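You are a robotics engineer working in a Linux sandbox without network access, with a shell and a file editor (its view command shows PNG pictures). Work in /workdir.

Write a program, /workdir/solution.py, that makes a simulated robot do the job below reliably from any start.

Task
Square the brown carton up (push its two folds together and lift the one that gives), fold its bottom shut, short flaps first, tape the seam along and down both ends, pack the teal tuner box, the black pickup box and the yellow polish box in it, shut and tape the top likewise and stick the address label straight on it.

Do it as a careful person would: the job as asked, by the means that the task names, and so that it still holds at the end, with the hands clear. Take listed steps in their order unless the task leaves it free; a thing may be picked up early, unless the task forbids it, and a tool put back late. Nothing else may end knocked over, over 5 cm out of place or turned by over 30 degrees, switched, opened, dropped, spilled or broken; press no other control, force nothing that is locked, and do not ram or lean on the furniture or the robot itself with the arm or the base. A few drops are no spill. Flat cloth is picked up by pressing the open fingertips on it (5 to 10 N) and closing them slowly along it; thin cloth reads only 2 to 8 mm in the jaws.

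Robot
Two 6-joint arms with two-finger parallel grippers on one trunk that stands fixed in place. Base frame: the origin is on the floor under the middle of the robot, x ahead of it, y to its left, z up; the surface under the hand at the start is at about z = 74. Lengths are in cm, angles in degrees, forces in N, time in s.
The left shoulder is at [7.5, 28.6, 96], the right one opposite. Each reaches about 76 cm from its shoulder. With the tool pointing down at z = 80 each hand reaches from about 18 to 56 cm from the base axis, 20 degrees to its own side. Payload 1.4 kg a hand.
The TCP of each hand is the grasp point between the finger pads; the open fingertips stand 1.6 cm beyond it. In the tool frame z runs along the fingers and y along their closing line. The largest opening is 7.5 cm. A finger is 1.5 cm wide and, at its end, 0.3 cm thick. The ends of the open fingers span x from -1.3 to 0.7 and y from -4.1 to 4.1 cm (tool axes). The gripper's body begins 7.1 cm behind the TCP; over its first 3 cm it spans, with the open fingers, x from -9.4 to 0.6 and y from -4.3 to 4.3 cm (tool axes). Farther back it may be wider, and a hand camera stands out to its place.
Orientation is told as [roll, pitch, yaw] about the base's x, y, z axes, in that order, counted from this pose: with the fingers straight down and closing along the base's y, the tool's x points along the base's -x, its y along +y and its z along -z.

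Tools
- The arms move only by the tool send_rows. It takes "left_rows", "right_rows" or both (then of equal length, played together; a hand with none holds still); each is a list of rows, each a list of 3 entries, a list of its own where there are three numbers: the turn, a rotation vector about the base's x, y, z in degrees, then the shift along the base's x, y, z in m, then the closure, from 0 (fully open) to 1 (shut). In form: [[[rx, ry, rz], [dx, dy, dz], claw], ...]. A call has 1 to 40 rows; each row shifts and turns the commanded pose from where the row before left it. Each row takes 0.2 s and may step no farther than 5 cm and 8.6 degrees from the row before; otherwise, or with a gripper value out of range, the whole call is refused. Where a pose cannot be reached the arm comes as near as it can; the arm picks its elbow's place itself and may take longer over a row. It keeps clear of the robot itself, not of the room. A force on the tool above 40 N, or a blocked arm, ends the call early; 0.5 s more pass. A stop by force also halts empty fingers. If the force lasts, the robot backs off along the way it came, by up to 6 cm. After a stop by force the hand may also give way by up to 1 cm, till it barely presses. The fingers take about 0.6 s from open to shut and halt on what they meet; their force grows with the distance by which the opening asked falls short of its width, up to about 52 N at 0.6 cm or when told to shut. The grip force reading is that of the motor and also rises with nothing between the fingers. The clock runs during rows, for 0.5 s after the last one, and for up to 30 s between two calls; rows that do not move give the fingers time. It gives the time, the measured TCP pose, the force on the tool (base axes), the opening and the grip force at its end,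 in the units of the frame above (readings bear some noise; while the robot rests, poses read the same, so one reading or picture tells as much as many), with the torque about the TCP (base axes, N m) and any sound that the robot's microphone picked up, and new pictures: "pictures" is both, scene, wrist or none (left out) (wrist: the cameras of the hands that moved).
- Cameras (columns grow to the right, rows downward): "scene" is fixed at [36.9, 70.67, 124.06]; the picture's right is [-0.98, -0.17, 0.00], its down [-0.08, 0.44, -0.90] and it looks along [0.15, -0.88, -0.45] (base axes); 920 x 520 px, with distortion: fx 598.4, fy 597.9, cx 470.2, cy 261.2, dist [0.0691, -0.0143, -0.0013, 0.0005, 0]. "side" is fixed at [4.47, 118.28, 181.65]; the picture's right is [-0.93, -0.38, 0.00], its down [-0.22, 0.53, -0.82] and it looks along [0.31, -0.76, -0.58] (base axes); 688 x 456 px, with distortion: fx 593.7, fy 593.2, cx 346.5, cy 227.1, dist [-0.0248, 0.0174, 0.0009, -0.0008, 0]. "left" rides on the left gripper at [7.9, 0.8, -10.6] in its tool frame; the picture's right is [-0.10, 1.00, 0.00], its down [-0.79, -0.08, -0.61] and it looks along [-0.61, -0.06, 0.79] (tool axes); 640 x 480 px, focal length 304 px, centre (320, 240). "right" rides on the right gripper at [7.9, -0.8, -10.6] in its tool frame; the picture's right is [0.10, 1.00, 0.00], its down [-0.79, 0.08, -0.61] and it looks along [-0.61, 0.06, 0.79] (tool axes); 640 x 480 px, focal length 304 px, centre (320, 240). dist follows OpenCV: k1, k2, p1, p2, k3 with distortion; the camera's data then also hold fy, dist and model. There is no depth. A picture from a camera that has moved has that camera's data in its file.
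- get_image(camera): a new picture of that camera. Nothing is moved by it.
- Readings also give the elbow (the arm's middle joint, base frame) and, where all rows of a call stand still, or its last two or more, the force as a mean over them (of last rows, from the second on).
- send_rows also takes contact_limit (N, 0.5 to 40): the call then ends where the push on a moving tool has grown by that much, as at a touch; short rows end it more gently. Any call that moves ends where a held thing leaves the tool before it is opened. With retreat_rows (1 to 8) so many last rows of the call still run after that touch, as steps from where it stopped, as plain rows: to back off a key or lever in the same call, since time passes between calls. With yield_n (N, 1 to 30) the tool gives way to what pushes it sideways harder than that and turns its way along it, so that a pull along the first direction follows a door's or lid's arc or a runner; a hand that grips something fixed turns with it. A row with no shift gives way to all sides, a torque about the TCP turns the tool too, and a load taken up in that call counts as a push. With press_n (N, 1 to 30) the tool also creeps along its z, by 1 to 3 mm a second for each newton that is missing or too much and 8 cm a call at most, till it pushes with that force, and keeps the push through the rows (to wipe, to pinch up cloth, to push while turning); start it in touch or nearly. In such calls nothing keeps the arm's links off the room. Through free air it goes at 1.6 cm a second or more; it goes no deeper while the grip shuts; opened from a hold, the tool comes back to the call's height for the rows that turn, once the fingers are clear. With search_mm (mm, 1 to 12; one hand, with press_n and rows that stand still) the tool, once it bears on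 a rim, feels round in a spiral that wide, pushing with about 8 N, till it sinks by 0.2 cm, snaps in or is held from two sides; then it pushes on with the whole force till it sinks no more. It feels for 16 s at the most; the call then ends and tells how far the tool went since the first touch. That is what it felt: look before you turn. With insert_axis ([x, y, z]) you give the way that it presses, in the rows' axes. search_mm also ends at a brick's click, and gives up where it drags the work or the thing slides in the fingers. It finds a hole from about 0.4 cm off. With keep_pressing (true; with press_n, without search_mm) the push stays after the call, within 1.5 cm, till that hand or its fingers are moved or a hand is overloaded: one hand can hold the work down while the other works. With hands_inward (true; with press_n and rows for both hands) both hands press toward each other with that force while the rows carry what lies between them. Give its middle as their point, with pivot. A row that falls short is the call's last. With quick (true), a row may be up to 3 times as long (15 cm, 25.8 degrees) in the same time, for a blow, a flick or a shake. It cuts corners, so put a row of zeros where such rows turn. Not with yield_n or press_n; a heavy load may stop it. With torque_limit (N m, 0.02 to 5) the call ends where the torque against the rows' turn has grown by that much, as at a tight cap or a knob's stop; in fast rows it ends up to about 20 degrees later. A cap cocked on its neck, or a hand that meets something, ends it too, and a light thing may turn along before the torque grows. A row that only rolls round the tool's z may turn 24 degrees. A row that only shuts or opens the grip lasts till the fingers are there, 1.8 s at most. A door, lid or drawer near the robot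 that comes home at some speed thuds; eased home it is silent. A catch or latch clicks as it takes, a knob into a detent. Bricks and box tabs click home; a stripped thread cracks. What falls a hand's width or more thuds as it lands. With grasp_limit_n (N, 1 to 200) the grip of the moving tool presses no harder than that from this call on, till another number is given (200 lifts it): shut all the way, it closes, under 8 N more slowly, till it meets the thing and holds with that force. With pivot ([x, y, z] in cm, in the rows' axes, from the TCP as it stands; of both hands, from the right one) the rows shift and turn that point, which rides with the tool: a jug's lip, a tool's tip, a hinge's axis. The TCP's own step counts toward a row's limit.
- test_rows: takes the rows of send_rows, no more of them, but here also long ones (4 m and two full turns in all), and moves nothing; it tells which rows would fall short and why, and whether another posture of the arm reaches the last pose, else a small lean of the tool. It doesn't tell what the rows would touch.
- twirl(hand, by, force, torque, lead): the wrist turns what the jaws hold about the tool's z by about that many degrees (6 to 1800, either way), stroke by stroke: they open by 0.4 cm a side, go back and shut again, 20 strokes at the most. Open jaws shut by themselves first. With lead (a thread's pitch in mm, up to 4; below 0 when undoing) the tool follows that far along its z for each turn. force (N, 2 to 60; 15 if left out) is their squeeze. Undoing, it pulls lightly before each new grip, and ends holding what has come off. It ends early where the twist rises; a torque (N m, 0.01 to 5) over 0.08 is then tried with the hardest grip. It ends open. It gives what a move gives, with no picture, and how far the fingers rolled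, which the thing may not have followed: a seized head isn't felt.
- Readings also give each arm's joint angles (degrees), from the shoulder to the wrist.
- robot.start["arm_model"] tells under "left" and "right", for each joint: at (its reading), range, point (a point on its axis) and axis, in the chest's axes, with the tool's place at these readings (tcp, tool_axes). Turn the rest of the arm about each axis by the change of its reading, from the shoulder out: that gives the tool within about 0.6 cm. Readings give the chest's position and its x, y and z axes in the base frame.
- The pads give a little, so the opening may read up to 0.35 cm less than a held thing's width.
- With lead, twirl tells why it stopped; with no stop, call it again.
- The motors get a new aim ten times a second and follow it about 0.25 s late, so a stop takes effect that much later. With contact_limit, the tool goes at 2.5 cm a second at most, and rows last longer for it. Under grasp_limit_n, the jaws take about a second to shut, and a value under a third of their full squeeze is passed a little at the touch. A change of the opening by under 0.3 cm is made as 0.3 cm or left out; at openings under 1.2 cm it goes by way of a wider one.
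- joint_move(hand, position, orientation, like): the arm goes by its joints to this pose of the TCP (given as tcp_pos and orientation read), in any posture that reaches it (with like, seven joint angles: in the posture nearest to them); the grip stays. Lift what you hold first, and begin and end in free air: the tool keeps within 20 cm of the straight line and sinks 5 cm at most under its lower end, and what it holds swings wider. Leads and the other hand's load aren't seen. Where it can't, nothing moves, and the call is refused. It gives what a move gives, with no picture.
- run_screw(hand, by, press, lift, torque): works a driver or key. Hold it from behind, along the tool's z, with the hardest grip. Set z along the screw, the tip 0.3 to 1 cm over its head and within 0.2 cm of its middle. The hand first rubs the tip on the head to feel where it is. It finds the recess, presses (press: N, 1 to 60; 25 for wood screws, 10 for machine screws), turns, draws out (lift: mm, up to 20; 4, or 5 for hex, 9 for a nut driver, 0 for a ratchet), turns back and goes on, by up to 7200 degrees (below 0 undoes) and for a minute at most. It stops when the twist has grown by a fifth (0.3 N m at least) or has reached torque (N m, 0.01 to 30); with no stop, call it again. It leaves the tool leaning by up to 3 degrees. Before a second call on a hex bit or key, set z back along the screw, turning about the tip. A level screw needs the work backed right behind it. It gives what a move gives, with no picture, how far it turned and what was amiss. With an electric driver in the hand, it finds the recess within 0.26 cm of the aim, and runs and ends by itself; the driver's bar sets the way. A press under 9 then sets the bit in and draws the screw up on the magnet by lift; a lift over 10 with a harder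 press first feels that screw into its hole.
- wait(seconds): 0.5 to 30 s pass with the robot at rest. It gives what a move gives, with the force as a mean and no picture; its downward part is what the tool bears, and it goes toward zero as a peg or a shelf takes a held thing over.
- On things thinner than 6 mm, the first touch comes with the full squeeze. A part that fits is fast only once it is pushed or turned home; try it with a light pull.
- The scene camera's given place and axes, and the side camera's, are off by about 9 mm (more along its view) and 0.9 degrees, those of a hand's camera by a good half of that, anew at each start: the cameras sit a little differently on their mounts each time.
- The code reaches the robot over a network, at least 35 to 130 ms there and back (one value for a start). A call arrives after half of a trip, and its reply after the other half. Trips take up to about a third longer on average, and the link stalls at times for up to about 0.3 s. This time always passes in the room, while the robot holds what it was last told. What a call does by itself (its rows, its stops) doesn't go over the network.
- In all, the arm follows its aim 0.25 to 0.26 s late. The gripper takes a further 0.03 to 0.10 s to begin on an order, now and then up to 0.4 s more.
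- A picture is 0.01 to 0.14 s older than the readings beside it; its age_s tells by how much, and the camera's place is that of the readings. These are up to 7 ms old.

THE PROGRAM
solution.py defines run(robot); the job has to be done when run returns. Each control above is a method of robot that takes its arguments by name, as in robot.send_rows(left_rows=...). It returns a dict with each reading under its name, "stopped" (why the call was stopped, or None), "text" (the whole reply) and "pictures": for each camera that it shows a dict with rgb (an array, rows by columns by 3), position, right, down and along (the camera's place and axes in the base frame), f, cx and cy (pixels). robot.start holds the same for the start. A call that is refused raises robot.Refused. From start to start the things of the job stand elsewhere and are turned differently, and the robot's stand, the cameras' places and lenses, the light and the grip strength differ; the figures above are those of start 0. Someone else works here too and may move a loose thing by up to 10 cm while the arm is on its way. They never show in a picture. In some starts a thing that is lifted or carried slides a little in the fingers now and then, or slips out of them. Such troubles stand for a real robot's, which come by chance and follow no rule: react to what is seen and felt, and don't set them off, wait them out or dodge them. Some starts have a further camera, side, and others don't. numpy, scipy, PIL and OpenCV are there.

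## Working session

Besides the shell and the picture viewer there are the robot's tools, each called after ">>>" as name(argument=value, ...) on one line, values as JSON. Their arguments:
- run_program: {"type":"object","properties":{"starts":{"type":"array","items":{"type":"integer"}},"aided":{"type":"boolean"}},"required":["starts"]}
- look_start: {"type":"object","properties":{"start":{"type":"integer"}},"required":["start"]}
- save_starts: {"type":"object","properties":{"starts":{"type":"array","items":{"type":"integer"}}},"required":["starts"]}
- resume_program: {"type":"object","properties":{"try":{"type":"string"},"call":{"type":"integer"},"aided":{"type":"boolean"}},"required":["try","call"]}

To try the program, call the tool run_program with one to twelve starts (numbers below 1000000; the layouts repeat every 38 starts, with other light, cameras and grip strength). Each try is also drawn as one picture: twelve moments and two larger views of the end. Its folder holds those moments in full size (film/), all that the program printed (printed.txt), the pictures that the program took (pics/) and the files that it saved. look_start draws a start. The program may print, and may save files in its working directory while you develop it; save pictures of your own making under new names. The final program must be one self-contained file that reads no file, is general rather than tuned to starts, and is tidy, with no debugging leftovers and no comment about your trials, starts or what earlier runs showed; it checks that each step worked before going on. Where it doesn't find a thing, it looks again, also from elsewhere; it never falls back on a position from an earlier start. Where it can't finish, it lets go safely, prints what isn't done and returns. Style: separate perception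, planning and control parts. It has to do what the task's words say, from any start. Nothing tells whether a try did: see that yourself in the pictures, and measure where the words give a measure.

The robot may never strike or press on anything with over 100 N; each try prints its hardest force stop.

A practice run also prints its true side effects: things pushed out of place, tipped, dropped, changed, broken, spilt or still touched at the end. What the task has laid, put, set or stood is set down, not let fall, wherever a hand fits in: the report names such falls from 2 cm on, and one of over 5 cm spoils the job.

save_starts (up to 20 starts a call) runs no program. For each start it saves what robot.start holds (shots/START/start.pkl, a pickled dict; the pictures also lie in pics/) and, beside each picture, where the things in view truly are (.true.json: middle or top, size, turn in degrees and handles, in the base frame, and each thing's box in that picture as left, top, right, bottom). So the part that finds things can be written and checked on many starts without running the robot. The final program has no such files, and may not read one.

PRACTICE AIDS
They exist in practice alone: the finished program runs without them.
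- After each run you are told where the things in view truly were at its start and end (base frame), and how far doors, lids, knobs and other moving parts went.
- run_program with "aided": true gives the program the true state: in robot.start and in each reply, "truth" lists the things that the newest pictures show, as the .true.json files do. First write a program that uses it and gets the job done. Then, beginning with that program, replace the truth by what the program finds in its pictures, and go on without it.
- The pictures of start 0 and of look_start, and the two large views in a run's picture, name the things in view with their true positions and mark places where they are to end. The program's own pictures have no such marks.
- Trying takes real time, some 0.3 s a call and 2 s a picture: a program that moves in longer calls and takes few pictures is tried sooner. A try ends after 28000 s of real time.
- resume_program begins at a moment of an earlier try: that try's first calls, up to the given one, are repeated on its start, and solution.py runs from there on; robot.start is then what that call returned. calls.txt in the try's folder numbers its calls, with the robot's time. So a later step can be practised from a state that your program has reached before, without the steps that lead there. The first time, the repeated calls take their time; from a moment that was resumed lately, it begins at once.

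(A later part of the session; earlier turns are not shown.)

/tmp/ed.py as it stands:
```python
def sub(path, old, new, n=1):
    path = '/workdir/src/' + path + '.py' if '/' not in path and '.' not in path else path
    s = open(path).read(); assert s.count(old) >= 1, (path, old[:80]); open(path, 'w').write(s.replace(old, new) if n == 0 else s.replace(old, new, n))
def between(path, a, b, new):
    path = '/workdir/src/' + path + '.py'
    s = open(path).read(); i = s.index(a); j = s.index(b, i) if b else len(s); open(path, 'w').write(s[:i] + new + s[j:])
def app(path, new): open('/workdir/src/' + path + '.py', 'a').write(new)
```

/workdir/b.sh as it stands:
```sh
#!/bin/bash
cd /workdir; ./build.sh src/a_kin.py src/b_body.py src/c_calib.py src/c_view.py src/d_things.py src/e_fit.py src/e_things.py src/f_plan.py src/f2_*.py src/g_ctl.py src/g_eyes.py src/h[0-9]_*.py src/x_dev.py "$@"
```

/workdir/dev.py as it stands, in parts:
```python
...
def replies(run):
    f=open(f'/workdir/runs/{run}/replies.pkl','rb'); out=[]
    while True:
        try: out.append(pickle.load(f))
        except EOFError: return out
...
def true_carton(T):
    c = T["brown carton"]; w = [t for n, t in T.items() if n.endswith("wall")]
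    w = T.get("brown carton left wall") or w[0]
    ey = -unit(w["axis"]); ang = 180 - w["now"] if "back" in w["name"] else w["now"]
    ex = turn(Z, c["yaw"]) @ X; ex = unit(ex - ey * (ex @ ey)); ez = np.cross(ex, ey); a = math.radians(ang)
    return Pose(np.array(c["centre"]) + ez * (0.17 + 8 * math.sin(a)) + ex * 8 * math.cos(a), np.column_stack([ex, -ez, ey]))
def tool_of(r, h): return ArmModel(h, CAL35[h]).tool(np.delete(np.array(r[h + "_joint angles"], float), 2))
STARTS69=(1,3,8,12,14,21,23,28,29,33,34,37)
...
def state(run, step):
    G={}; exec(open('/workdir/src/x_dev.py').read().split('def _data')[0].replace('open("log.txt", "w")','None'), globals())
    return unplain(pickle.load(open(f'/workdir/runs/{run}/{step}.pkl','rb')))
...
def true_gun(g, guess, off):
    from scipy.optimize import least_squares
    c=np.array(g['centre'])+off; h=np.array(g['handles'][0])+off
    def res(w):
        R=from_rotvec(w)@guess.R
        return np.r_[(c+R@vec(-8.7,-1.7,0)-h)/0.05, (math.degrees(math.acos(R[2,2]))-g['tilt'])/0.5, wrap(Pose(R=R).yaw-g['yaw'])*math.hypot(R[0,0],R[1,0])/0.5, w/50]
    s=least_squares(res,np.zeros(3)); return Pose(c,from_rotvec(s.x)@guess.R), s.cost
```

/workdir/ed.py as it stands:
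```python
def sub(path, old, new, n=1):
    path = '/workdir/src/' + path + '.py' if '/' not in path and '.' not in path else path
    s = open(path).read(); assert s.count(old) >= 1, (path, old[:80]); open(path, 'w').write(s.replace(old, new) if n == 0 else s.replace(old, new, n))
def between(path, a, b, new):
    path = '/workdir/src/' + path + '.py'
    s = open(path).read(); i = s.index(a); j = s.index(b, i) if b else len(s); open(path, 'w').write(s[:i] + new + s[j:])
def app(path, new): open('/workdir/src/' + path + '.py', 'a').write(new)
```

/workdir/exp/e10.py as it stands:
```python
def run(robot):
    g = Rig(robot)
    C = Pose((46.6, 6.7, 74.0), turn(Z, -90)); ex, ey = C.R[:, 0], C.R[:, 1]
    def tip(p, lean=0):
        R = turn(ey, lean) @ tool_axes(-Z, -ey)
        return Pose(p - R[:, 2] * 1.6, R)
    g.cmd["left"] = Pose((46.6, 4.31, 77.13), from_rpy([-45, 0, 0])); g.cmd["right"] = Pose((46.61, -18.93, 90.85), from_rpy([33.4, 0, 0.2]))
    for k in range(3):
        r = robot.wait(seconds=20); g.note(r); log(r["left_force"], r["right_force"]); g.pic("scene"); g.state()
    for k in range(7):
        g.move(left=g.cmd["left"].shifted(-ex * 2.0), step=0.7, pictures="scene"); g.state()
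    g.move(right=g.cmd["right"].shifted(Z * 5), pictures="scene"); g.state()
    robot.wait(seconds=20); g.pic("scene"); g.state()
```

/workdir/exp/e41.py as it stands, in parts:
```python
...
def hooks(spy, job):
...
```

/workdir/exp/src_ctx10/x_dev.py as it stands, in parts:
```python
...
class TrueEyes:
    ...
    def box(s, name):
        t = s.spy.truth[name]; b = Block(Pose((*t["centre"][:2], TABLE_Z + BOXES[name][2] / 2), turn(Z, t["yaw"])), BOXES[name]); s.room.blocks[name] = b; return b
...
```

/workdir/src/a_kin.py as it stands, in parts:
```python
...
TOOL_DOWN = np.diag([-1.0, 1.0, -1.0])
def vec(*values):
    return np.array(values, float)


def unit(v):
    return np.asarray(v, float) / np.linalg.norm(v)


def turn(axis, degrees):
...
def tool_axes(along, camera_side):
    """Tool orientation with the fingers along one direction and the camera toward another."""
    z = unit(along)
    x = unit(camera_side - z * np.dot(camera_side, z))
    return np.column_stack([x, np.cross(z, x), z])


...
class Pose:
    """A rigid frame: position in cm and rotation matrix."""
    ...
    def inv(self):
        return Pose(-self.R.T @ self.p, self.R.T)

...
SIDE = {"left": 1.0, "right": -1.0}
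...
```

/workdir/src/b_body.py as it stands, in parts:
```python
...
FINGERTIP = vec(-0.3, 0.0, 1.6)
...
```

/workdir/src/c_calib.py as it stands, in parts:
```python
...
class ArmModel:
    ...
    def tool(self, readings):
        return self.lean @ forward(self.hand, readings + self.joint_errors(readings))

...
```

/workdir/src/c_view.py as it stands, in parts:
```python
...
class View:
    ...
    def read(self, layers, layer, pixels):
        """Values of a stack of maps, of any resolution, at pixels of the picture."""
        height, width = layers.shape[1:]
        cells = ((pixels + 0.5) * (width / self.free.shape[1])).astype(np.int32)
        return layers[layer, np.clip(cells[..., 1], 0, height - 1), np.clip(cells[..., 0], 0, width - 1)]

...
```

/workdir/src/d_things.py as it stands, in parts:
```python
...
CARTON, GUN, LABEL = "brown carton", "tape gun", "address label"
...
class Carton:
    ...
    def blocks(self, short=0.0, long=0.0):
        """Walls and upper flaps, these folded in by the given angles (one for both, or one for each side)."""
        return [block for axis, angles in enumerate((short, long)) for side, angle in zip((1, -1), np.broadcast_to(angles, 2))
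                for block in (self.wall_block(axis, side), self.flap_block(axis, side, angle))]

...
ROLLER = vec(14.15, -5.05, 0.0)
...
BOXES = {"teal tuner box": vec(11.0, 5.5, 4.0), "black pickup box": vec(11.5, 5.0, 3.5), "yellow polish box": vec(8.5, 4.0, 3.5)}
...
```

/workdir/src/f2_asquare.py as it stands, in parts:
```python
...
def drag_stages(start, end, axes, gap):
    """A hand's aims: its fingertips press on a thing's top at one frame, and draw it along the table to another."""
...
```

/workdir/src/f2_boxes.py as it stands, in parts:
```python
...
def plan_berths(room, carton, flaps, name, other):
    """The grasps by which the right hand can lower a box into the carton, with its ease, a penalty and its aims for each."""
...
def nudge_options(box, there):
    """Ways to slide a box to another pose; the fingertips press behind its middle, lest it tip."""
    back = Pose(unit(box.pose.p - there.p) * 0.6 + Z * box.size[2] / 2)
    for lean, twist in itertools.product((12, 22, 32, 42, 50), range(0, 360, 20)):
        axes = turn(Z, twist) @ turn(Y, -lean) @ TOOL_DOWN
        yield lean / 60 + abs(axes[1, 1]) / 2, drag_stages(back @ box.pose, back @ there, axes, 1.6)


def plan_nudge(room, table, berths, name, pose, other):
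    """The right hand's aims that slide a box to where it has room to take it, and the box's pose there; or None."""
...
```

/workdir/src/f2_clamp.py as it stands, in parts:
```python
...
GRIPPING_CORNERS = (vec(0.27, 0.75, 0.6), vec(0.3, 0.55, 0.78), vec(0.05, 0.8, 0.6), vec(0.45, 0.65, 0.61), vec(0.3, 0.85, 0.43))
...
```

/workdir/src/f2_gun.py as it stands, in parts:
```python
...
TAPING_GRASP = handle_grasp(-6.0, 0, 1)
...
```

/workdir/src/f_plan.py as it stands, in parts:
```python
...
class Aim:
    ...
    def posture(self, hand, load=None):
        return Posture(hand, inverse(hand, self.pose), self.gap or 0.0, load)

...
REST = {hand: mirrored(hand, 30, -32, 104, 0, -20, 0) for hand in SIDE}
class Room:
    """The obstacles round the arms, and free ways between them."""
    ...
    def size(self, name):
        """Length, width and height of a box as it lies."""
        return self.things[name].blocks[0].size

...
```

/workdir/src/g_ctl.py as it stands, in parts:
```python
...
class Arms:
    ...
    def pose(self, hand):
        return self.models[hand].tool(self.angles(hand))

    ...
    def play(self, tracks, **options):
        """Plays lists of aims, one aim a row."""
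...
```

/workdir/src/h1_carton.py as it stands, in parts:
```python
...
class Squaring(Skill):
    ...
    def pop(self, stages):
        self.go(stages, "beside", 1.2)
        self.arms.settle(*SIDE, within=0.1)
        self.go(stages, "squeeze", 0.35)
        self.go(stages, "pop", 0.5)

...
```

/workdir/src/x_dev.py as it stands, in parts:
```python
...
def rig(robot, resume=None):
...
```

```bash
cd /workdir && grep -n "GRIPPING_CORNERS =" src/*.py; cat > _p.py <<'E'
from ed import *
between('f2_boxes','def nudge_options(','def plan_nudge(','''def nudge_options(box, there):
    """Ways to slide a thing to another pose. The fingertips press behind its middle, lest it tip, with an edge or a corner that grips."""
    back = Pose(unit(box.pose.p - there.p) * 0.6 + Z * box.size[2] / 2)
    facings = [vec(0.2, 0, 1), vec(0.4, 0, 1)] + [corner * (1, side, 1) for corner in GRIPPING_CORNERS for side in (1, -1)]
    for (rank, facing), twist in itertools.product(enumerate(facings), range(0, 360, 15)):
        axes = turn(Z, twist) @ TOOL_DOWN @ tool_axes(unit(facing), X).T
        yield rank / 15 + abs(axes[1, 1]) / 4, drag_stages(back @ box.pose, back @ there, axes, 0.0 if facing[1] else 1.6)


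''')
E
python3 _p.py; rm _p.py
cat > /tmp/t2.py <<'E'
exec(open('/workdir/dev.py').read())
import time
S=state('100_start123','pack'); room=Room(); room.blocks=S['room']['blocks']; table=S['eyes']['table']; c=S['eyes']['carton']
for n in list(BOXES)[:2]: room.blocks.pop(n)
name="yellow polish box"; pose=S['eyes']['places'][name]; print(pose.p,pose.yaw,S['eyes']['places'][LABEL].p)
left=REST['left'].posture('left'); t=time.time()
berths=plan_berths(room,c,np.zeros((2,2)),name,left)
p=plan_nudge(room,table,berths,name,pose,left)
print(p and (p[1].p,(p[0]['near'][0].pose.R.T@-Z).round(2),p[0]['near'][0].pose.R[:,2]),time.time()-t)
E
OMP_NUM_THREADS=1 python3 /tmp/t2.py;  OMP_NUM_THREADS=1 python3 /tmp/t.py
```

```text
src/f2_clamp.py:9:GRIPPING_CORNERS = (vec(0.27, 0.75, 0.6), vec(0.3, 0.55, 0.78), vec(0.05, 0.8, 0.6), vec(0.45, 0.65, 0.61), vec(0.3, 0.85, 0.43))
[ 53.2 -37.1  75.8] 97.05981171886273 [ 60.8 -36.9  81.5]
(array([ 48.4, -33.5,  75.8]), array([0.3, 0.8, 0.6]), array([ 0.8,  0.3, -0.6])) 3.9768824577331543
(36.1, 13.9, 40) 1.6 [('free', array([34., 23.]), array([0.3, 0.8, 0.6])), 'ok'] 2
(34.8, 20.8, 41) 6.0 [('free', array([34., 23.]), array([0.2, 0. , 1. ])), ('swing', array([33., 23.]), 32), 'ok'] 2
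(31, 10, 45) 1.2 [('free', array([34., 23.]), array([0.3, 0.8, 0.6])), ('swing', array([33., 23.]), 32), 'ok'] 3
(30, 16, 80) -0.4 ['NONE'] 3
(34, 22, -20) 0.4 [('free', array([37., 26.]), array([0.2, 0. , 1. ])), ('swing', array([33., 23.]), 32), 'ok'] 4
(28, 7, 50) 1.4 [('free', array([34., 23.]), array([0.3, 0.8, 0.6])), ('swing', array([33., 23.]), 32), 'ok'] 2
(33.2, 7.2, 45) 1.0 [('free', array([34., 21.]), array([0.3, 0.8, 0.6])), 'ok'] 2
(31, 5, 50) 0.8 [('free', array([34., 21.]), array([0.3, 0.8, 0.6])), 'ok'] 2
(30, 2, 60) 0.4 [('free', array([35., 20.]), array([0.3, 0.8, 0.6])), ('swing', array([34., 21.]), 39), 'ok'] 1
(32, 18, 100) -1.3 ['NONE'] 1
(34, 22, -30) 0.3 [('free', array([37., 25.]), array([0.2, 0. , 1. ])), ('swing', array([34., 21.]), 39), 'ok'] 5
(33, 14, 170) 0.6 [('free', array([40., 22.]), array([0.2, 0. , 1. ])), 'ok'] 0
(33.2, 7.2, 45) 1.0 [('free', array([34., 21.]), array([0.3, 0.8, 0.6])), 'ok'] 2
(31, 5, 50) 0.8 [('free', array([34., 21.]), array([0.3, 0.8, 0.6])), ('swing', array([34., 21.]), 39), 'ok'] 2
(36, 14, 40) 5.0 [('free', array([34., 21.]), array([0.4, 0. , 0.9])), 'ok'] 2
(32, 18, 100) -1.3 ['NONE'] 1
(34, 22, -30) 0.3 [('free', array([37., 25.]), array([0.2, 0. , 1. ])), ('swing', array([34., 21.]), 39), 'ok'] 4
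(33, 14, 170) 0.6 [('free', array([40., 22.]), array([0.2, 0. , 1. ])), 'ok'] 0
```

```bash
cd /workdir && cat > exp/e49.py <<'E'
RESUMES = {440: None}
def run(robot):
    t = robot.start["t"]
    spy, job = rig(robot, "100_start123/pack" if t > 345 else "100_start135/tape"); hooks(spy, job)
    play(spy, job, "pack" if t > 345 else "tape")
E
grep -h -E "^#(16[3-6]) " runs/100_start135/log.txt | cut -c1-40; grep -h -E "^#(19[0-5]) " runs/100_start123/log.txt | cut -c1-40; sed -n '163,167p' runs/100_start135/calls.txt; ./b.sh exp/e41.py exp/e49.py
```

```text
#164 t302 r [ 33.1  -9.9 105.4] F4 g3.5 
#166 t309 l [ 30.7  32.  102.7] F1 g4.53
#190 t381 l [56.3  5.7 84. ] F7 g0.0 r [
#191 t385 l [36.2  7.3 98.9] F4 g0.0 w 8
#193 t389 r [33.3 -7.8 97.1] F3 g0.0 w 8
#195 t392 l [ 30.7  32.  102.7] F1 g0.0 
163 297.7 s get_image
164 302.4 s send_rows
165 302.5 s get_image
166 308.7 s send_rows
167 311.9 s send_rows
```

>>> resume_program(try="100_start123", call=194, aided=true)

```text
start 123: the program ran to its end; ended at 574 s after 100 calls; force stops 0; side effects: none; picture: runs/101_start123/film.png
truly, at the start (base frame, cm): brown carton middle [40.3, -1.3, 74.2], turned -98.0 degrees; teal tuner box middle [37.2, -44.7, 76.0], turned -99.0 degrees; brown carton inside top [35.9, -0.8, 82.3], turned -98.0 degrees; black pickup box middle [27.2, -35.0, 75.7], turned -87.0 degrees; yellow polish box middle [52.9, -37.2, 75.7], turned -84.0 degrees; address label middle [60.6, -37.1, 81.5], turned -86.0 degrees; brown carton left bottom flap middle [32.0, 2.8, 74.8], turned to 0.0 degrees (shut 90.0, open 0.0); brown carton front bottom flap middle [31.2, -0.1, 74.2], turned to 0.0 degrees (shut 90.0, open 0.0); brown carton left wall middle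 [40.7, 1.6, 74.8], turned to 2.0 degrees (shut 90.0, open 0.0); brown carton back bottom flap middle [29.1, -16.0, 75.1], turned to 0.0 degrees (shut 90.0, open 0.0); brown carton right bottom flap middle [29.1, -19.0, 74.5], turned to -0.0 degrees (shut 90.0, open 0.0); brown carton back wall middle [38.2, -17.2, 75.1], turned to 178.0 degrees (shut 90.0, open 0.0); brown carton left top flap middle [49.4, 0.5, 74.8], turned to 0.0 degrees (shut 90.0, open 0.0); brown carton front top flap middle [49.3, -2.6, 74.2], turned to 0.0 degrees (shut 90.0, open 0.0); brown carton right wall middle [37.8, -20.2, 74.5], turned to 2.0 degrees (shut 90.0, open 0.0); red tape gun middle [43.9, 22.6, 76.9], turned 7.0 degrees
truly, at the end (base frame, cm): brown carton middle [48.6, -7.5, 79.2], turned -143.0 degrees; teal tuner box middle [44.8, 4.9, 76.7], turned 34.0 degrees; brown carton inside top [43.7, -0.9, 74.8], turned -143.0 degrees; black pickup box middle [48.7, -2.9, 76.4], turned 35.0 degrees; yellow polish box middle [49.0, -1.3, 80.0], turned 36.0 degrees; address label middle [60.6, -37.1, 81.5], turned -86.0 degrees; brown carton right top flap middle [34.6, -7.6, 88.0], turned to -1.4 degrees (shut 90.0, open 0.0); brown carton back top flap middle [38.8, 5.7, 88.4], turned to -0.5 degrees (shut 90.0, open 0.0); brown carton front top flap middle [48.5, -7.4, 88.4], turned to 1.3 degrees (shut 90.0, open 0.0); brown carton left top flap middle [52.6, 5.7, 88.0], turned to 1.1 degrees (shut 90.0, open 0.0); brown carton right wall middle [34.7, -7.6, 79.2], turned to 89.7 degrees (shut 90.0, open 0.0); brown carton back wall middle [38.8, 5.6, 79.2], turned to 90.3 degrees (shut 90.0, open 0.0); red tape gun middle [34.1, 21.4, 76.9], turned 38.0 degrees; brown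 carton left wall middle [52.7, 5.8, 79.2], turned to 89.7 degrees (shut 90.0, open 0.0); brown carton right bottom flap middle [38.0, -5.1, 74.5], turned to 89.8 degrees (shut 90.0, open 0.0); brown carton back bottom flap middle [41.2, 2.4, 74.2], turned to 90.1 degrees (shut 90.0, open 0.0)
truly, parts that move: brown carton left bottom flap turns from 90 (shut) to 0 (open) degrees: 0 at the start, 0 to 93.2 on the way, 89.8 at the end; brown carton front bottom flap turns from 90 (shut) to 0 (open) degrees: 0 at the start, -1.4 to 90.3 on the way, 90.1 at the end; brown carton left wall turns from 90 (shut) to 0 (open) degrees: 2 at the start, 2 to 135.1 on the way, 89.7 at the end; brown carton back bottom flap turns from 90 (shut) to 0 (open) degrees: 0 at the start, -2.1 to 90.3 on the way, 90.1 at the end; brown carton right bottom flap turns from 90 (shut) to 0 (open) degrees: -0 at the start, -0 to 101.4 on the way, 89.8 at the end; brown carton back wall turns from 90 (shut) to 0 (open) degrees: 178 at the start, 45 to 178 on the way, 90.3 at the end; brown carton left top flap turns from 90 (shut) to 0 (open) degrees: 0 at the start, 0 to 4.2 on the way, 1.1 at the end; brown carton front top flap turns from 90 (shut) to 0 (open) degrees: 0 at the start, 0 to 3.5 on the way, 1.3 at the end
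all done
```

>>> resume_program(try="100_start135", call=165, aided=true)

```text
start 135: the program ran to its end; ended at 638 s after 159 calls; force stops 0; side effects: none; picture: runs/102_start135/film.png
truly, at the start (base frame, cm): brown carton middle [28.2, 2.7, 74.2], turned -83.0 degrees; teal tuner box middle [36.8, -33.7, 76.0], turned 84.0 degrees; brown carton inside top [23.8, 2.2, 82.3], turned -83.0 degrees; black pickup box middle [22.4, -34.4, 75.7], turned -83.0 degrees; yellow polish box middle [44.6, -28.1, 75.7], turned -83.0 degrees; address label middle [56.3, -40.8, 81.5], turned -64.0 degrees; brown carton left wall middle [27.8, 5.7, 74.8], turned to 2.0 degrees (shut 90.0, open 0.0); brown carton back wall middle [30.3, -13.1, 75.1], turned to 178.0 degrees (shut 90.0, open 0.0); brown carton front bottom flap middle [19.2, 1.6, 74.2], turned to 0.0 degrees (shut 90.0, open 0.0); brown carton left bottom flap middle [19.2, 4.6, 74.8], turned to 0.0 degrees (shut 90.0, open 0.0); brown carton back bottom flap middle [21.2, -14.3, 75.1], turned to 0.0 degrees (shut 90.0, open 0.0); brown carton front top flap middle [37.3, 3.9, 74.2], turned to 0.0 degrees (shut 90.0, open 0.0); brown carton left top flap middle [36.5, 6.8, 74.8], turned to 0.0 degrees (shut 90.0, open 0.0); brown carton right wall middle [30.7, -16.1, 74.5], turned to 2.0 degrees (shut 90.0, open 0.0); brown carton back top flap middle [39.3, -12.0, 75.1], turned to 0.0 degrees (shut 90.0, open 0.0); brown carton right bottom flap middle [22.0, -17.2, 74.5], turned to -0.0 degrees (shut 90.0, open 0.0)
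truly, at the end (base frame, cm): brown carton middle [34.3, 8.3, 87.1], turned -140.0 degrees; teal tuner box middle [36.8, -33.7, 76.0], turned 84.0 degrees; brown carton inside top [39.5, 2.0, 91.6], turned -140.0 degrees; black pickup box middle [22.4, -34.4, 75.7], turned -83.0 degrees; yellow polish box middle [44.6, -28.1, 75.7], turned -83.0 degrees; address label middle [56.3, -40.8, 81.5], turned -64.0 degrees; brown carton right bottom flap middle [34.0, -2.6, 91.8], turned to 90.0 degrees (shut 90.0, open 0.0); brown carton front bottom flap middle [36.9, 5.1, 92.2], turned to 90.2 degrees (shut 90.0, open 0.0); brown carton back bottom flap middle [42.1, -1.2, 92.2], turned to 90.3 degrees (shut 90.0, open 0.0); brown carton right wall middle [30.9, -5.2, 87.1], turned to 89.9 degrees (shut 90.0, open 0.0); brown carton left bottom flap middle [45.0, 6.5, 91.8], turned to 90.0 degrees (shut 90.0, open 0.0); brown carton back wall middle [44.7, -4.3, 87.1], turned to 90.1 degrees (shut 90.0, open 0.0); brown carton left wall middle [48.1, 9.1, 87.1], turned to 89.9 degrees (shut 90.0, open 0.0); brown carton right top flap middle [30.9, -5.2, 78.4], turned to 0.1 degrees (shut 90.0, open 0.0); brown carton front top flap middle [34.3, 8.2, 78.0], turned to 1.3 degrees (shut 90.0, open 0.0); brown carton back top flap middle [44.5, -4.1, 78.0], turned to 4.3 degrees (shut 90.0, open 0.0)
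truly, parts that move: brown carton left wall turns from 90 (shut) to 0 (open) degrees: 2 at the start, 2 to 135.1 on the way, 89.9 at the end; brown carton back wall turns from 90 (shut) to 0 (open) degrees: 178 at the start, 45 to 178 on the way, 90.1 at the end; brown carton front bottom flap turns from 90 (shut) to 0 (open) degrees: 0 at the start, -1.5 to 90.3 on the way, 90.2 at the end; brown carton left bottom flap turns from 90 (shut) to 0 (open) degrees: 0 at the start, 0 to 94.4 on the way, 90 at the end; brown carton back bottom flap turns from 90 (shut) to 0 (open) degrees: 0 at the start, -2.1 to 90.3 on the way, 90.3 at the end; brown carton front top flap turns from 90 (shut) to 0 (open) degrees: 0 at the start, -3.5 to 2 on the way, 1.3 at the end; brown carton left top flap turns from 90 (shut) to 0 (open) degrees: 0 at the start, 0 to 2.1 on the way, 1.3 at the end; brown carton right wall turns from 90 (shut) to 0 (open) degrees: 2 at the start, 2 to 135.1 on the way, 89.9 at the end
all done
```

```bash
cd /workdir; awk '/in carton black/{p=1} p' runs/101_start123/log.txt | grep -v "^#" | cut -c1-120 | head -20; grep -v "^#" runs/102_start135/log.txt | grep -v agree | cut -c1-150 | head -90
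```

```text
   in carton black pickup box [ 2.9 -4.9 -2.9] 3
   agree [38. 27.]
   note yellow polish box [ 53.3 -36.9] 97 err [0.2 0.5] 1.0
   note yellow polish box [ 53.2 -37.1] 97 err [0.1 0.2] 1.1
   note yellow polish box [ 48.4 -33.5] 97 err [-0.3  0.4] 1.1
   agree [42. 40.]
   note yellow polish box [ 48.8 -33.5] 97 err [0.  0.4] 1.0
   agree [46. 68.]
   note yellow polish box [ 48.8 -34.1] 97 err [-0.  -0.3] 1.0
   note yellow polish box [ 48.8 -33.5] 97 err [0.  0.4] 1.0
   in carton yellow polish box [ 4.1 -3.8  0.7] 0
   SEEN [43.4 -1.2 79.3] 35.9 shear 0 [0 0 0 0] agree 0.16 views 2 cpu 0.42
   TRUE [43.8 -1.2 79.2] 37.0 up 0 wall 89.7 B [90, 90, 90, 90] T [1, -1, 1, 0]
== end from call 294 cpu 31
== tape from call 165 cpu 1 MB 98
   hold ease 1.76 lean 48
   TRUE [38.8  0.7 87.1] 38.0 up 180 wall 89.6 B [90, 90, 90, 90] T [0, 0, 2, 1]
   after hold_down [-0.1  0.1 -0. ] [ 0.2 -0.3 -0.1]
   TRUE [38.8  0.7 87.1] 38.0 up 180 wall 89.6 B [90, 90, 90, 90] T [0, 0, 2, 1]
   swing [36. 26.] 32 cpu 0.08
   note tape gun [35.3 24.3] 0 err [-0.3 -0.1] 0.4
   note tape gun [35.4 24.2] 0 err [-0.3 -0.2] 0.1
   note tape gun [33.3 23.3] 32 err [-0.5 -0.2] 1.0
   note tape gun [33.6 23.5] 32 err [-0.2  0. ] 1.0
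   note tape gun [33.5 23.2] 32 err [-0.3 -0.3] 0.7
   note tape gun [33.6 23.5] 32 err [-0.2  0. ] 1.0
   slip [ 0.  0. -0.] 0.0 roller [0. 0. 0.]
   slip [1.  0.  1.6] 5.8 roller [ 1.   0.  -3.7]
   note tape gun [33.7 23. ] 39 err [-0.9 -0.1] 1.0
   note tape gun [34.3 23.1] 39 err [-0.4  0. ] 0.9
   swing [36. 26.] 32 cpu 0.09
   note tape gun [34.2 23. ] 39 err [-0.4 -0. ] 1.2
   note tape gun [34.3 23.1] 39 err [-0.4  0. ] 0.9
   note tape gun [33.3 23.3] 32 err [-0.2 -0.2] 1.0
   note tape gun [33.2 23.3] 32 err [-0.3 -0.1] 0.7
   note tape gun [33.1 23.1] 31 err [-0.4 -0.3] 0.1
   note tape gun [33.2 23.3] 32 err [-0.3 -0.1] 0.7
   slip [-0.  0. -0.] 0.0 roller [-0.  0. -0.]
   slip [-0.  0. -0.] 5.4 roller [-0.1  0.  -1.9]
   stroke miss [ 1.1  0.1 -0.1] R [-0.6  0.3 -0.1] felt [ 6.6 -1.8 -2. ]
   stroke miss [ 1.2  0.4 -0.5] R [-0.6  0.2 -0.2] felt [6.5 0.8 1. ]
   stroke miss [ 0.1 -0.2  0.1] R [-0.4  0.2 -0.1] felt [-0.2  2.4  1.1]
   stroke miss [ 0.  0. -0.] R [-0.4  0.2 -0.1] felt [-0.1  1.7 -6.8]
   stroke miss [-0.2 -0.  -0. ] R [-0.4  0.2 -0.1] felt [ 0.2 -0.8 -9.9]
!  MISHAP the roller has left its track ['tape:3114', 'tape:2837', 'g:3234', 'stroke:2815']
   TRUE [41.2 -5.9 87. ] 19.0 up 179 wall 90.0 B [90, 90, 90, 76] T [2, 0, -3, 13]
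   note tape gun [33.3 23.3] 32 err [-0.2 -0.1] 0.0
   note tape gun [33.2 23.3] 32 err [-0.3 -0.1] 0.3
   TRUE [40.9 -6.9 87.1] 17.0 up 180 wall 89.9 B [87, 87, 52, 52] T [2, 0, 0, 6]
   TRUE [40.9 -6.9 87.1] 17.0 up 180 wall 89.9 B [87, 87, 52, 52] T [2, 0, 0, 6]
   TRUE [40.6 -7.1 87.1] 42.0 up 180 wall 89.9 B [87, 87, 52, 52] T [1, 0, 0, 5]
   clamp [ 3. -8.  6.] [3. 8. 6.] -> [39.5  2. ] 39 cpu 0.13
   TRUE [39.6  2.1 87.1] 40.0 up 180 wall 89.9 B [87, 87, 52, 52] T [1, 0, 0, 5]
   hold ease 2.06 lean 48
   TRUE [39.7  2.1 87.1] 40.0 up 180 wall 89.9 B [90, 90, 90, 90] T [1, 0, 0, 5]
   after hold_down [ 0.2  0.1 -0. ] [ 0.2  0.1 -0.1]
   TRUE [39.7  2.1 87.1] 40.0 up 180 wall 89.9 B [90, 90, 90, 90] T [1, 0, 0, 5]
   note tape gun [33.2 23.1] 32 err [-0.4 -0.2] -0.0
   note tape gun [33.2 23.3] 32 err [-0.3 -0.1] 0.3
   slip [-0.  0.  0.] 0.0 roller [-0.  0. -0.]
   slip [-0.  0. -0.] 0.2 roller [-0.   0.  -0.1]
   stroke miss [ 0.7  0.1 -0.2] R [-0.4  0.1 -0.2] felt [ 7.  -0.7 -0.7]
   stroke miss [ 0.6  0.2 -0.4] R [-0.4  0.1 -0.2] felt [7.  2.3 1.8]
   stroke miss [-0.2 -0.3 -0. ] R [ 0.1  0.1 -0. ] felt [-0.1  3.1  1.4]
   stroke miss [-0.1 -0.1 -0.1] R [ 0.1  0.1 -0. ] felt [ 0.2  9.1 -1.6]
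   stroke miss [-0.2 -0.  -0. ] R [ 0.1  0.1 -0. ] felt [ 0.6  7.4 -3.2]
   stroke miss [ 0.6 -0.4 -0.3] R [-0.2 -0.4 -0.2] felt [ 0.5  0.6 -6.7]
   stroke miss [ 0.8 -0.6 -0.3] R [-0.2 -0.3 -0.2] felt [0.8 1.8 1.9]
   stroke miss [-0.7  0.2  0.3] R [-0.3 -0.2 -0.2] felt [-5.9  1.   0.8]
   stroke miss [-0.6  0.2  0.6] R [-0.2 -0.3 -0.2] felt [-6.4  0.5  0.3]
   stroke miss [-0.2  0.2  0.1] R [-0.2 -0.2 -0.1] felt [0.3 0.2 0.5]
   note tape gun [33.3 23.3] 32 err [-0.4 -0.1] 1.0
   note tape gun [33.3 23.3] 32 err [-0.4 -0.1] 1.0
   TRUE [39.6  2.2 87.1] 40.0 up 180 wall 89.9 B [90, 90, 90, 90] T [1, 0, 1, 4]
   TAPE [0.19, 0.22, 0.33, 0.96, 0.93, 0.94, 0.96, 0.98, 0.98, 0.99, 1.01, 1.01, 0.0, 0.0, 0.0] views 2
== end from call 324 cpu 27
```

```bash
cd /workdir && awk '/slip \[-0.  0. -0.\] 5.4/{p=1} p' runs/102_start135/log.txt | cut -c1-170 | head -30; awk '/^== tape/{p=1} p' runs/100_start101/log.txt | awk '/slip/{q=1} q' | cut -c1-200 | head -32
```

```text
   slip [-0.  0. -0.] 5.4 roller [-0.1  0.  -1.9]
#220 t412 l [ 24.2 -10.4 108.2] F3 g2.18 w 89.7 
#221 t413 l [ 24.1 -10.4 108.5] F7 g2.18 w 89.7 
#222 t414 l [ 26.2  -9.  108.8] F2 g2.18 w 89.7 
#223 t415 l [ 26.2  -9.  108.4] F3 g2.18 w 89.7 
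#224 t416 l [ 27.1  -8.3 108.3] F6 g2.18 r [42.   3.6 92.3] F17 g4.28 w 89.6 
   stroke miss [ 1.1  0.1 -0.1] R [-0.6  0.3 -0.1] felt [ 6.6 -1.8 -2. ]
#225 t418 l [ 27.2  -8.3 111.7] F10 g2.18 r [42.1  3.5 92.3] F18 g4.28 w 89.6 
   stroke miss [ 1.2  0.4 -0.5] R [-0.6  0.2 -0.2] felt [6.5 0.8 1. ]
#226 t422 l [ 29.5  -6.8 115.7] F4 g2.18 r [42.4  3.8 92.6] F13 g4.26 w 89.6 
   stroke miss [ 0.1 -0.2  0.1] R [-0.4  0.2 -0.1] felt [-0.2  2.4  1.1]
#227 t423 l [ 29.4  -6.7 115.5] F4 g2.18 w 89.6 
#228 t424 l [ 29.3  -6.7 113.9] F3 g2.18 r [42.4  3.8 92.6] F13 g4.27 w 89.6 
   stroke miss [ 0.  0. -0.] R [-0.4  0.2 -0.1] felt [-0.1  1.7 -6.8]
#229 t426 l [ 32.1  -5.5 113.9] F3 g2.18 r [42.4  3.8 92.5] F12 g4.27 w 89.6 
   stroke miss [-0.2 -0.  -0. ] R [-0.4  0.2 -0.1] felt [ 0.2 -0.8 -9.9]
#230 t433 r [43.  -2.8 92.1] F14 g0.0 w 90.0 
#231 t439 l [ 45.8   2.8 113.2] F3 g2.18 r [43.  -2.8 92.1] F15 g0.0 w 90.0 
#232 t444 l [ 58.8  12.6 109.3] F5 g2.18 r [43.  -2.8 92.1] F13 g0.0 w 90.0 
!  MISHAP the roller has left its track ['tape:3114', 'tape:2837', 'g:3234', 'stroke:2815']
   TRUE [41.2 -5.9 87. ] 19.0 up 179 wall 90.0 B [90, 90, 90, 76] T [2, 0, -3, 13]
#234 t445 l [ 60.8  13.4 108.1] F7 g2.18 w 90.0 
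#235 t447 l [ 57.9  18.  114. ] F6 g2.18 w 90.0 
#236 t448 r [42.8 -2.2 93.3] F5 g0.0 w 89.9 
#237 t450 r [ 43.2  -5.1 100.4] F7 g0.0 w 89.9 
#238 t453 r [ 31.  -31.8 102.8] F3 g0.0 w 89.9 
#239 t460 l [28.8 18.5 80.8] F4 g2.18 w 89.9 
#240 t461 l [29.1 18.7 80.8] F4 g2.18 w 89.9 
#241 t463 l [29.1 18.7 74.8] F8 g2.18 w 89.9 
#242 t464 l [29.3 18.8 74.8] F2 g5.98 w 89.9 
   slip [0. 0. 0.] 0.2 roller [0. 0. 0.]
#157 t303 l [ 27.4 -11.5 107.3] F5 g2.18 w 89.1 
   slip [-0.2  0.   0.1] 1.1 roller [-0.2  0.  -0.5]
#159 t304 l [ 27.8 -11.7 108.4] F6 g2.18 w 89.1 
#160 t304 l [ 27.7 -11.7 108.7] F6 g2.18 w 89.1 
#161 t306 l [ 29.5 -10.3 108.9] F5 g2.18 w 89.1 
#162 t307 l [ 29.5 -10.2 108.5] F3 g2.18 w 89.1 
#163 t308 l [ 29.5 -10.3 108.5] F4 g2.18 w 89.1 
#164 t308 l [ 29.6 -10.3 108.3] F4 g2.18 w 89.1 
#165 t310 l [ 30.9  -9.4 108.3] F9 g2.18 r [44.1  0.4 92.2] F21 g3.83 w 89.1 
   stroke miss [ 1.2  0.1 -0.1] R [-0.8  0.1 -0. ] felt [6.  6.8 4.8]
#166 t312 l [ 30.9  -9.4 112. ] F8 g2.18 r [44.   0.5 92.2] F21 g3.83 w 89.1  heard: rip, rip
   stroke miss [ 1.1  0.2 -0.2] R [-0.8  0.3 -0. ] felt [6.4 2.6 1.9]
#167 t316 l [ 33.1  -8.1 115.4] F3 g2.18 r [44.8  1.  92.6] F13 g3.83 w 89.1 
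   stroke miss [ 0.2 -0.1 -0.1] R [-0.2  0.2 -0.1] felt [-0.3  4.2  2.6]
#168 t317 l [ 32.9  -8.1 114.6] F3 g2.18 r [44.8  1.  92.6] F13 g3.83 w 89.1  left hand out of reach, approached as far as the arm can: row 5 (row 5: the arm would meet the other arm; short by 1.5 cm 
!  MISHAP the left or right arm was stopped ['tape:3108', 'tape:2828', 'g:3228', 'stroke:2807', 'move:2072', 'play:2046']
   TRUE [42.8 -1.  87.1] 36.0 up 180 wall 89.1 B [90, 90, 90, 90] T [1, 0, 1, 1]
#170 t318 l [ 32.9  -8.1 114.6] F2 g2.18 w 89.1 
#171 t320 l [ 29.3  -3.2 117. ] F7 g2.18 w 89.1 
#172 t321 r [44.9  1.  92.6] F14 g3.83 w 89.1 
#173 t322 r [42.3 -4.5 97.2] F4 g3.83 w 89.1 
#174 t326 r [ 29.2 -33.7 100.2] F4 g3.83 w 89.1 
#175 t327 r [ 30.8 -32.2 102.5] F1 g3.83 w 89.1 
#176 t333 l [30.3 18.  78.8] F3 g2.18 w 89.1  heard: snap
#177 t334 l [30.8 18.3 80.5] F6 g2.18 w 89.1 
#178 t335 l [31.6 17.8 81.3] F6 g2.18 w 89.1 
#179 t336 l [31.8 17.7 81.4] F7 g2.18 w 89.1 
#180 t338 l [32.  17.3 75.2] F3 g2.18 w 89.1 
#181 t339 l [32.3 17.4 75.2] F2 g5.97 w 89.1 
#182 t340 l [31.7 17.9 81.5] F2 g5.97 w 89.1 
   note tape gun [32.5 24.5] 53 err [-2.6  0.9] 1.0
```

```bash
cd /workdir && cat src/f2_flaps.py | sed -n '/^def hold_stations/,$p'; sed -n '/def hold_down/,$p' src/h2_folding.py
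```

```text
def hold_stations(far):
    """How far the hand has turned, the angles of the near and the far flap, and the force, while both are pressed down."""
    springy = far < TAPED_DOWN
    return (0, (48, np.clip(far, 28, 48)), 0.0), (0, (62, 54), 4.0 * springy), (0.4, (77, 73), 9.0 * springy), (1, (90, 90), HOLD_FORCE)


def hold_options(carton, stations):
    """Ways to press both long flaps down together; the hand turns as they sink, to keep its arm beside the seam."""
    for along, lean, stagger in itertools.product((5, 3, 7, 1), (42, 48, 54), (3.0, 3.8)):
        aims = [holding_aim(carton, along, lean, stagger * share, angles, force) for share, angles, force in stations]
        yield abs(along - 5) / 8 + abs(stagger - 3) / 2 + abs(lean - 42) / 30, [aims[0].away(Z * 4)] + aims + [aims[-1].away(Z * 1.5)]


def aside_options(carton, lifted):
    """Ways for that hand to make way for the roller and press on the far flap, beside the seam."""
    for along, way, lean, twist in itertools.product((2, -1, -4), (240, 255), (20, 30, 40), (-30, 0, 30, 60, 90)):
        axes = carton.pose.R @ turn(Z, way) @ turn(Y, lean) @ turn(Z, twist) @ TOOL_DOWN
        over, down = (pressing_aim(carton, axes, along, -5.2, *station) for station in ((1.5, 0), (0, HOLD_FORCE)))
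        yield (lean + abs(twist - 30) / 6) / 60 + abs(along - 2) / 6, [lifted.toward(over, 0.5), over, down]


def plan_short_flaps(room, carton):
    """The aims with which the left and the right hand fold the short flaps in."""
    stations = {"left": [(angle, 6.4, 4.0) for angle in (0, 20, 40, 60, 75, 75, 75)],
                "right": [(0, 6.6, 3.8), (20, 6.6, 3.8), (40, 6.6, 3.8), (60, 6.4, 3.8), (78, 6.1, 3.8), (90, 5.3, 1.5), (102, 4.6, 1.5)]}
    touched = {hand: [squared(carton, angle).blocks(max(20, angle)) for angle, _, _ in some[:1] * 2 + some] for hand, some in stations.items()}
    offsets = [2.5, 1.5, 3.5] if carton.shear <= NEARLY_SQUARE else [1.5, 0.5, 2.5]
    left = room.choose("left", fold_options(carton, 0, 1, stations["left"], offsets[:2]), ignore=[CARTON], touched=touched["left"])
    others = [aim.posture("left") for aim in left[:-1] + [span_aim(carton, 92)]]
    right = room.choose("right", fold_options(carton, 0, -1, stations["right"], offsets), others, ignore=[CARTON], touched=touched["right"])
    return left, right


def plan_far_flap(room, carton, start, left):
    """The right hand's aims at the far long flap: near it, about it, and at each of its angles. The last come with the near flap down."""
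    angles = [start] * 2 + far_flap_angles(start)
    touched = [carton.blocks(92, (-4, angle))[:-1] if angle <= PINCHED_UP_TO else [] for angle in angles]
    others = [left if angle <= PINCHED_UP_TO else None for angle in angles]
    return room.choose("right", pinch_options(carton, start), others, ignore=[CARTON], touched=touched, enough=2.5)


def plan_near_flap(room, carton, far):
    """The left hand's aims that push the near long flap down while the right hand holds the far one, and keep it down after."""
    stations = [(angle, reach, 4.5) for angle, reach in ((0, 6.9), (12, 7.0), (24, 7.0), (38, 7.0), (56, 6.8), (74, 6.5), (91, 6.2))]
    touched = [carton.blocks(92, (max(20, angle), PINCHED_UP_TO)) for angle, _, _ in stations[:1] * 2 + stations]
    right = [aim.posture("right") for aim in far]
    options = fold_options(carton, 1, 1, stations, [-1, 1, 3])
    return room.choose("left", options, right[:1] * 8 + [Sweep(right)], ignore=[CARTON], touched=touched, enough=2.0)
    def hold_down(self, taped):
        """Leaves the right hand pressing on the seam, which may bear some tape. Returns its aims for moving beside it."""
        arms = self.arms
        hold, aside = plan_hold(self.room, self.eyes.carton, max(self.eyes.flaps[1, 1], 48 * taped))
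        arms.rest("left")
        arms.travel("right", hold[0])
        arms.settle("right")
        arms.move({"right": hold[1:]}, 0.8)
        before = self.eyes.carton.pose
        shift, spin = before.gap(self.eyes.standing(SHUT, hands=["left"]).pose)
        if arms.miss("right")[2] > 1.2 or np.linalg.norm(arms.miss("right")) > 2.4 or shift > 1.5 or spin > 6 or not taped and self.eyes.flaps[1].min() < 65:
            raise Trouble("the flaps do not go down")
        self.eyes.shut()
        return aside
```

```bash
cd /workdir && cat > /tmp/t.py <<'E'
exec(open('/workdir/dev.py').read())
S=state('102_start135','tape'); M=S['arms']['models']; off=S['offset']
for n,r,T in replies('102_start135'):
    if 222<=n<=236:
        K=true_carton(T); K=Pose(K.p+off,K.R); F=Pose((K.p[0],K.p[1],87.2),turn(Z,K.yaw%180))
        t={h:M[h].tool(np.delete(np.array(r[h+'_joint angles'],float),2)) for h in SIDE}
        g=T['red tape gun']; G,c=true_gun(g,t['left']@TAPING_GRASP.inv(),off)
        print(n,K.p,round(K.yaw%180,1),'tilt',round(math.degrees(math.acos(-K.R[2,2])),1),'R tip',F.inv()(t['right'](FINGERTIP)),'roller',F.inv()(G(ROLLER)),g['n']==n, r.get('heard'), np.round(r['left_force']),np.round(r['right_force']))
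E
python3 /tmp/t.py; ls runs/102_start135/film | head -20
```

```text
222 [41.  -1.7 87. ] 35.0 tilt 0.8 R tip [4.5 3.5 5.4] roller [-13.4   2.2   1.1] True None [ 1.  0. -2.] [-1.  2. 11.]
223 [41.  -1.7 87. ] 35.0 tilt 0.8 R tip [4.5 3.5 5.4] roller [-13.3   2.7   0.6] True None [-1.  0. -3.] [-1.  1. 11.]
224 [41.  -1.7 87. ] 35.0 tilt 0.8 R tip [3.9 3.7 5.1] roller [-12.6   2.8   0.6] True None [-5. -2. -4.] [-0.  2. 17.]
225 [41.  -1.7 87. ] 35.0 tilt 0.8 R tip [3.9 3.6 5.1] roller [-12.6   3.3   4. ] True None [-6. -3. -8.] [ 0.  0. 18.]
226 [41.  -1.7 87. ] 35.0 tilt 0.8 R tip [4.3 3.7 5.4] roller [-9.5  2.6  7.9] True None [ 1. -3. -2.] [ 0. -0. 13.]
227 [41.  -1.7 87. ] 35.0 tilt 0.8 R tip [4.3 3.7 5.4] roller [-9.5  2.7  7.7] True None [ 1. -3. -3.] [-2.  2. 13.]
228 [41.  -1.7 87. ] 35.0 tilt 0.8 R tip [4.3 3.7 5.4] roller [-9.4  3.3  6.4] True None [-1.  1.  3.] [-0. -0. 13.]
229 [41.  -1.7 87. ] 35.0 tilt 0.8 R tip [4.3 3.7 5.3] roller [-7.3  3.1  6.4] True None [-2.  1.  2.] [-1. -0. 12.]
230 [41.2 -5.8 87. ] 19.0 tilt 0.6 R tip [2.7 2.3 4.9] roller [-6.5  5.   6.4] True None [-1. -1.  3.] [-0.  1. 14.]
231 [41.2 -5.8 87. ] 19.0 tilt 0.6 R tip [2.7 2.2 4.9] roller [1.2 7.2 6.3] True None [-3.  0.  0.] [ 1.  2. 15.]
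232 [41.2 -5.9 87. ] 19.0 tilt 0.6 R tip [2.7 2.4 4.9] roller [12.3 10.7  4.4] True None [-3.  1. -4.] [ 1.  0. 13.]
234 [41.2 -5.9 87. ] 19.0 tilt 0.6 R tip [2.7 2.4 4.9] roller [13.  10.1  4.1] True None [-5. -1. -5.] [ 0.  2. 14.]
235 [41.2 -5.9 87. ] 19.0 tilt 0.6 R tip [2.6 2.3 4.8] roller [11.8 15.5  9.9] True None [ 4.  1. -4.] [ 0.  1. 15.]
236 [41.  -5.4 87. ] 19.0 tilt 0.6 R tip [2.8 2.5 6.1] roller [11.9 14.9  9.9] True None [ 2.  0. -5.] [-5. -1.  3.]
00_0s.png
01_28s.png
02_53s.png
03_97s.png
04_125s.png
05_161s.png
06_225s.png
07_281s.png
08_340s.png
09_433s.png
10_526s.png
11_638s.png
```

```bash
cd /workdir && cat > /tmp/t.py <<'E'
exec(open('/workdir/dev.py').read())
last=None
for n,r,T in replies('102_start135'):
    if 166<=n<=222:
        K=true_carton(T); s=(K.p[:2].round(1).tolist(),round(K.yaw%180))
        if s!=last: print(n,s,T['brown carton']['n'])
        last=s
E
python3 /tmp/t.py; awk '/slip \[ 0.  0. -0.\] 0.0/{p=1} p' runs/102_start135/log.txt | cut -c1-130 | head -52
```

```text
166 ([39.1, 0.3], 38) 166
171 ([38.8, 0.5], 38) 171
190 ([40.2, -1.1], 38) 190
191 ([41.0, -1.9], 35) 191
193 ([41.0, -1.8], 35) 193
   slip [ 0.  0. -0.] 0.0 roller [0. 0. 0.]
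#190 t351 l [ 32.7   8.  102.6] F8 g2.18 w 89.6 
#191 t356 l [ 24.3 -10.5 107.5] F2 g2.18 w 89.7 
   slip [1.  0.  1.6] 5.8 roller [ 1.   0.  -3.7]
#193 t367 l [28.9 16.9 82.2] F4 g2.18 w 89.7 
#194 t367 l [29.  16.9 82.4] F7 g2.18 w 89.7 
#195 t368 l [28.9 17.1 82.3] F4 g2.18 w 89.7 
#196 t369 l [29.  17.  82.3] F5 g2.18 w 89.7 
#197 t371 l [29.7 17.3 76.6] F3 g2.18 w 89.7 
#198 t372 l [29.6 17.2 76.4] F1 g5.98 w 89.7 
#199 t374 l [29.5 17.4 82.5] F3 g5.98 w 89.7 
   note tape gun [33.7 23. ] 39 err [-0.9 -0.1] 1.0
   agree [ 44. -15.]
   note tape gun [34.3 23.1] 39 err [-0.4  0. ] 0.9
   swing [36. 26.] 32 cpu 0.09
#201 t381 l [29.8 17.2 80.9] F2 g5.98 w 89.7 
   agree [41. 60.]
   note tape gun [34.2 23. ] 39 err [-0.4 -0. ] 1.2
   note tape gun [34.3 23.1] 39 err [-0.4  0. ] 0.9
#203 t382 l [29.8 17.  74.8] F2 g5.98 w 89.7 
#204 t383 l [29.9 17.1 74.7] F2 g5.98 w 89.7 
#205 t384 l [29.8 17.2 74.8] F3 g5.98 w 89.7 
#206 t386 l [29.7 17.3 74.8] F2 g2.18 w 89.7 
#207 t387 l [28.1 18.  74.9] F5 g2.18 w 89.7 
#208 t388 l [28.2 18.  75. ] F2 g5.98 w 89.7 
#209 t390 l [27.9 18.1 81. ] F3 g5.98 w 89.7 
   note tape gun [33.3 23.3] 32 err [-0.2 -0.2] 1.0
   agree [39. 62.]
   note tape gun [33.2 23.3] 32 err [-0.3 -0.1] 0.7
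#211 t396 l [28.9 18.5 80.9] F3 g5.98 w 89.7 
   agree [ 41. -14.]
   note tape gun [33.1 23.1] 31 err [-0.4 -0.3] 0.1
   note tape gun [33.2 23.3] 32 err [-0.3 -0.1] 0.7
#213 t398 l [28.8 18.5 74.8] F2 g5.98 w 89.7 
#214 t399 l [28.8 18.6 74.9] F1 g2.18 w 89.7 
#216 t401 l [28.7 18.7 81.8] F6 g2.18 w 89.7 
   slip [-0.  0. -0.] 0.0 roller [-0.  0. -0.]
#218 t411 l [ 24.3 -10.2 107.5] F4 g2.18 w 89.7 
   slip [-0.  0. -0.] 5.4 roller [-0.1  0.  -1.9]
#220 t412 l [ 24.2 -10.4 108.2] F3 g2.18 w 89.7 
#221 t413 l [ 24.1 -10.4 108.5] F7 g2.18 w 89.7 
#222 t414 l [ 26.2  -9.  108.8] F2 g2.18 w 89.7 
#223 t415 l [ 26.2  -9.  108.4] F3 g2.18 w 89.7 
#224 t416 l [ 27.1  -8.3 108.3] F6 g2.18 r [42.   3.6 92.3] F17 g4.28 w 89.6 
   stroke miss [ 1.1  0.1 -0.1] R [-0.6  0.3 -0.1] felt [ 6.6 -1.8 -2. ]
#225 t418 l [ 27.2  -8.3 111.7] F10 g2.18 r [42.1  3.5 92.3] F18 g4.28 w 89.6 
   stroke miss [ 1.2  0.4 -0.5] R [-0.6  0.2 -0.2] felt [6.5 0.8 1. ]
#226 t422 l [ 29.5  -6.8 115.7] F4 g2.18 r [42.4  3.8 92.6] F13 g4.26 w 89.6 
   stroke miss [ 0.1 -0.2  0.1] R [-0.4  0.2 -0.1] felt [-0.2  2.4  1.1]
#227 t423 l [ 29.4  -6.7 115.5] F4 g2.18 w 89.6 
#228 t424 l [ 29.3  -6.7 113.9] F3 g2.18 r [42.4  3.8 92.6] F13 g4.27 w 89.6 
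   stroke miss [ 0.  0. -0.] R [-0.4  0.2 -0.1] felt [-0.1  1.7 -6.8]
```

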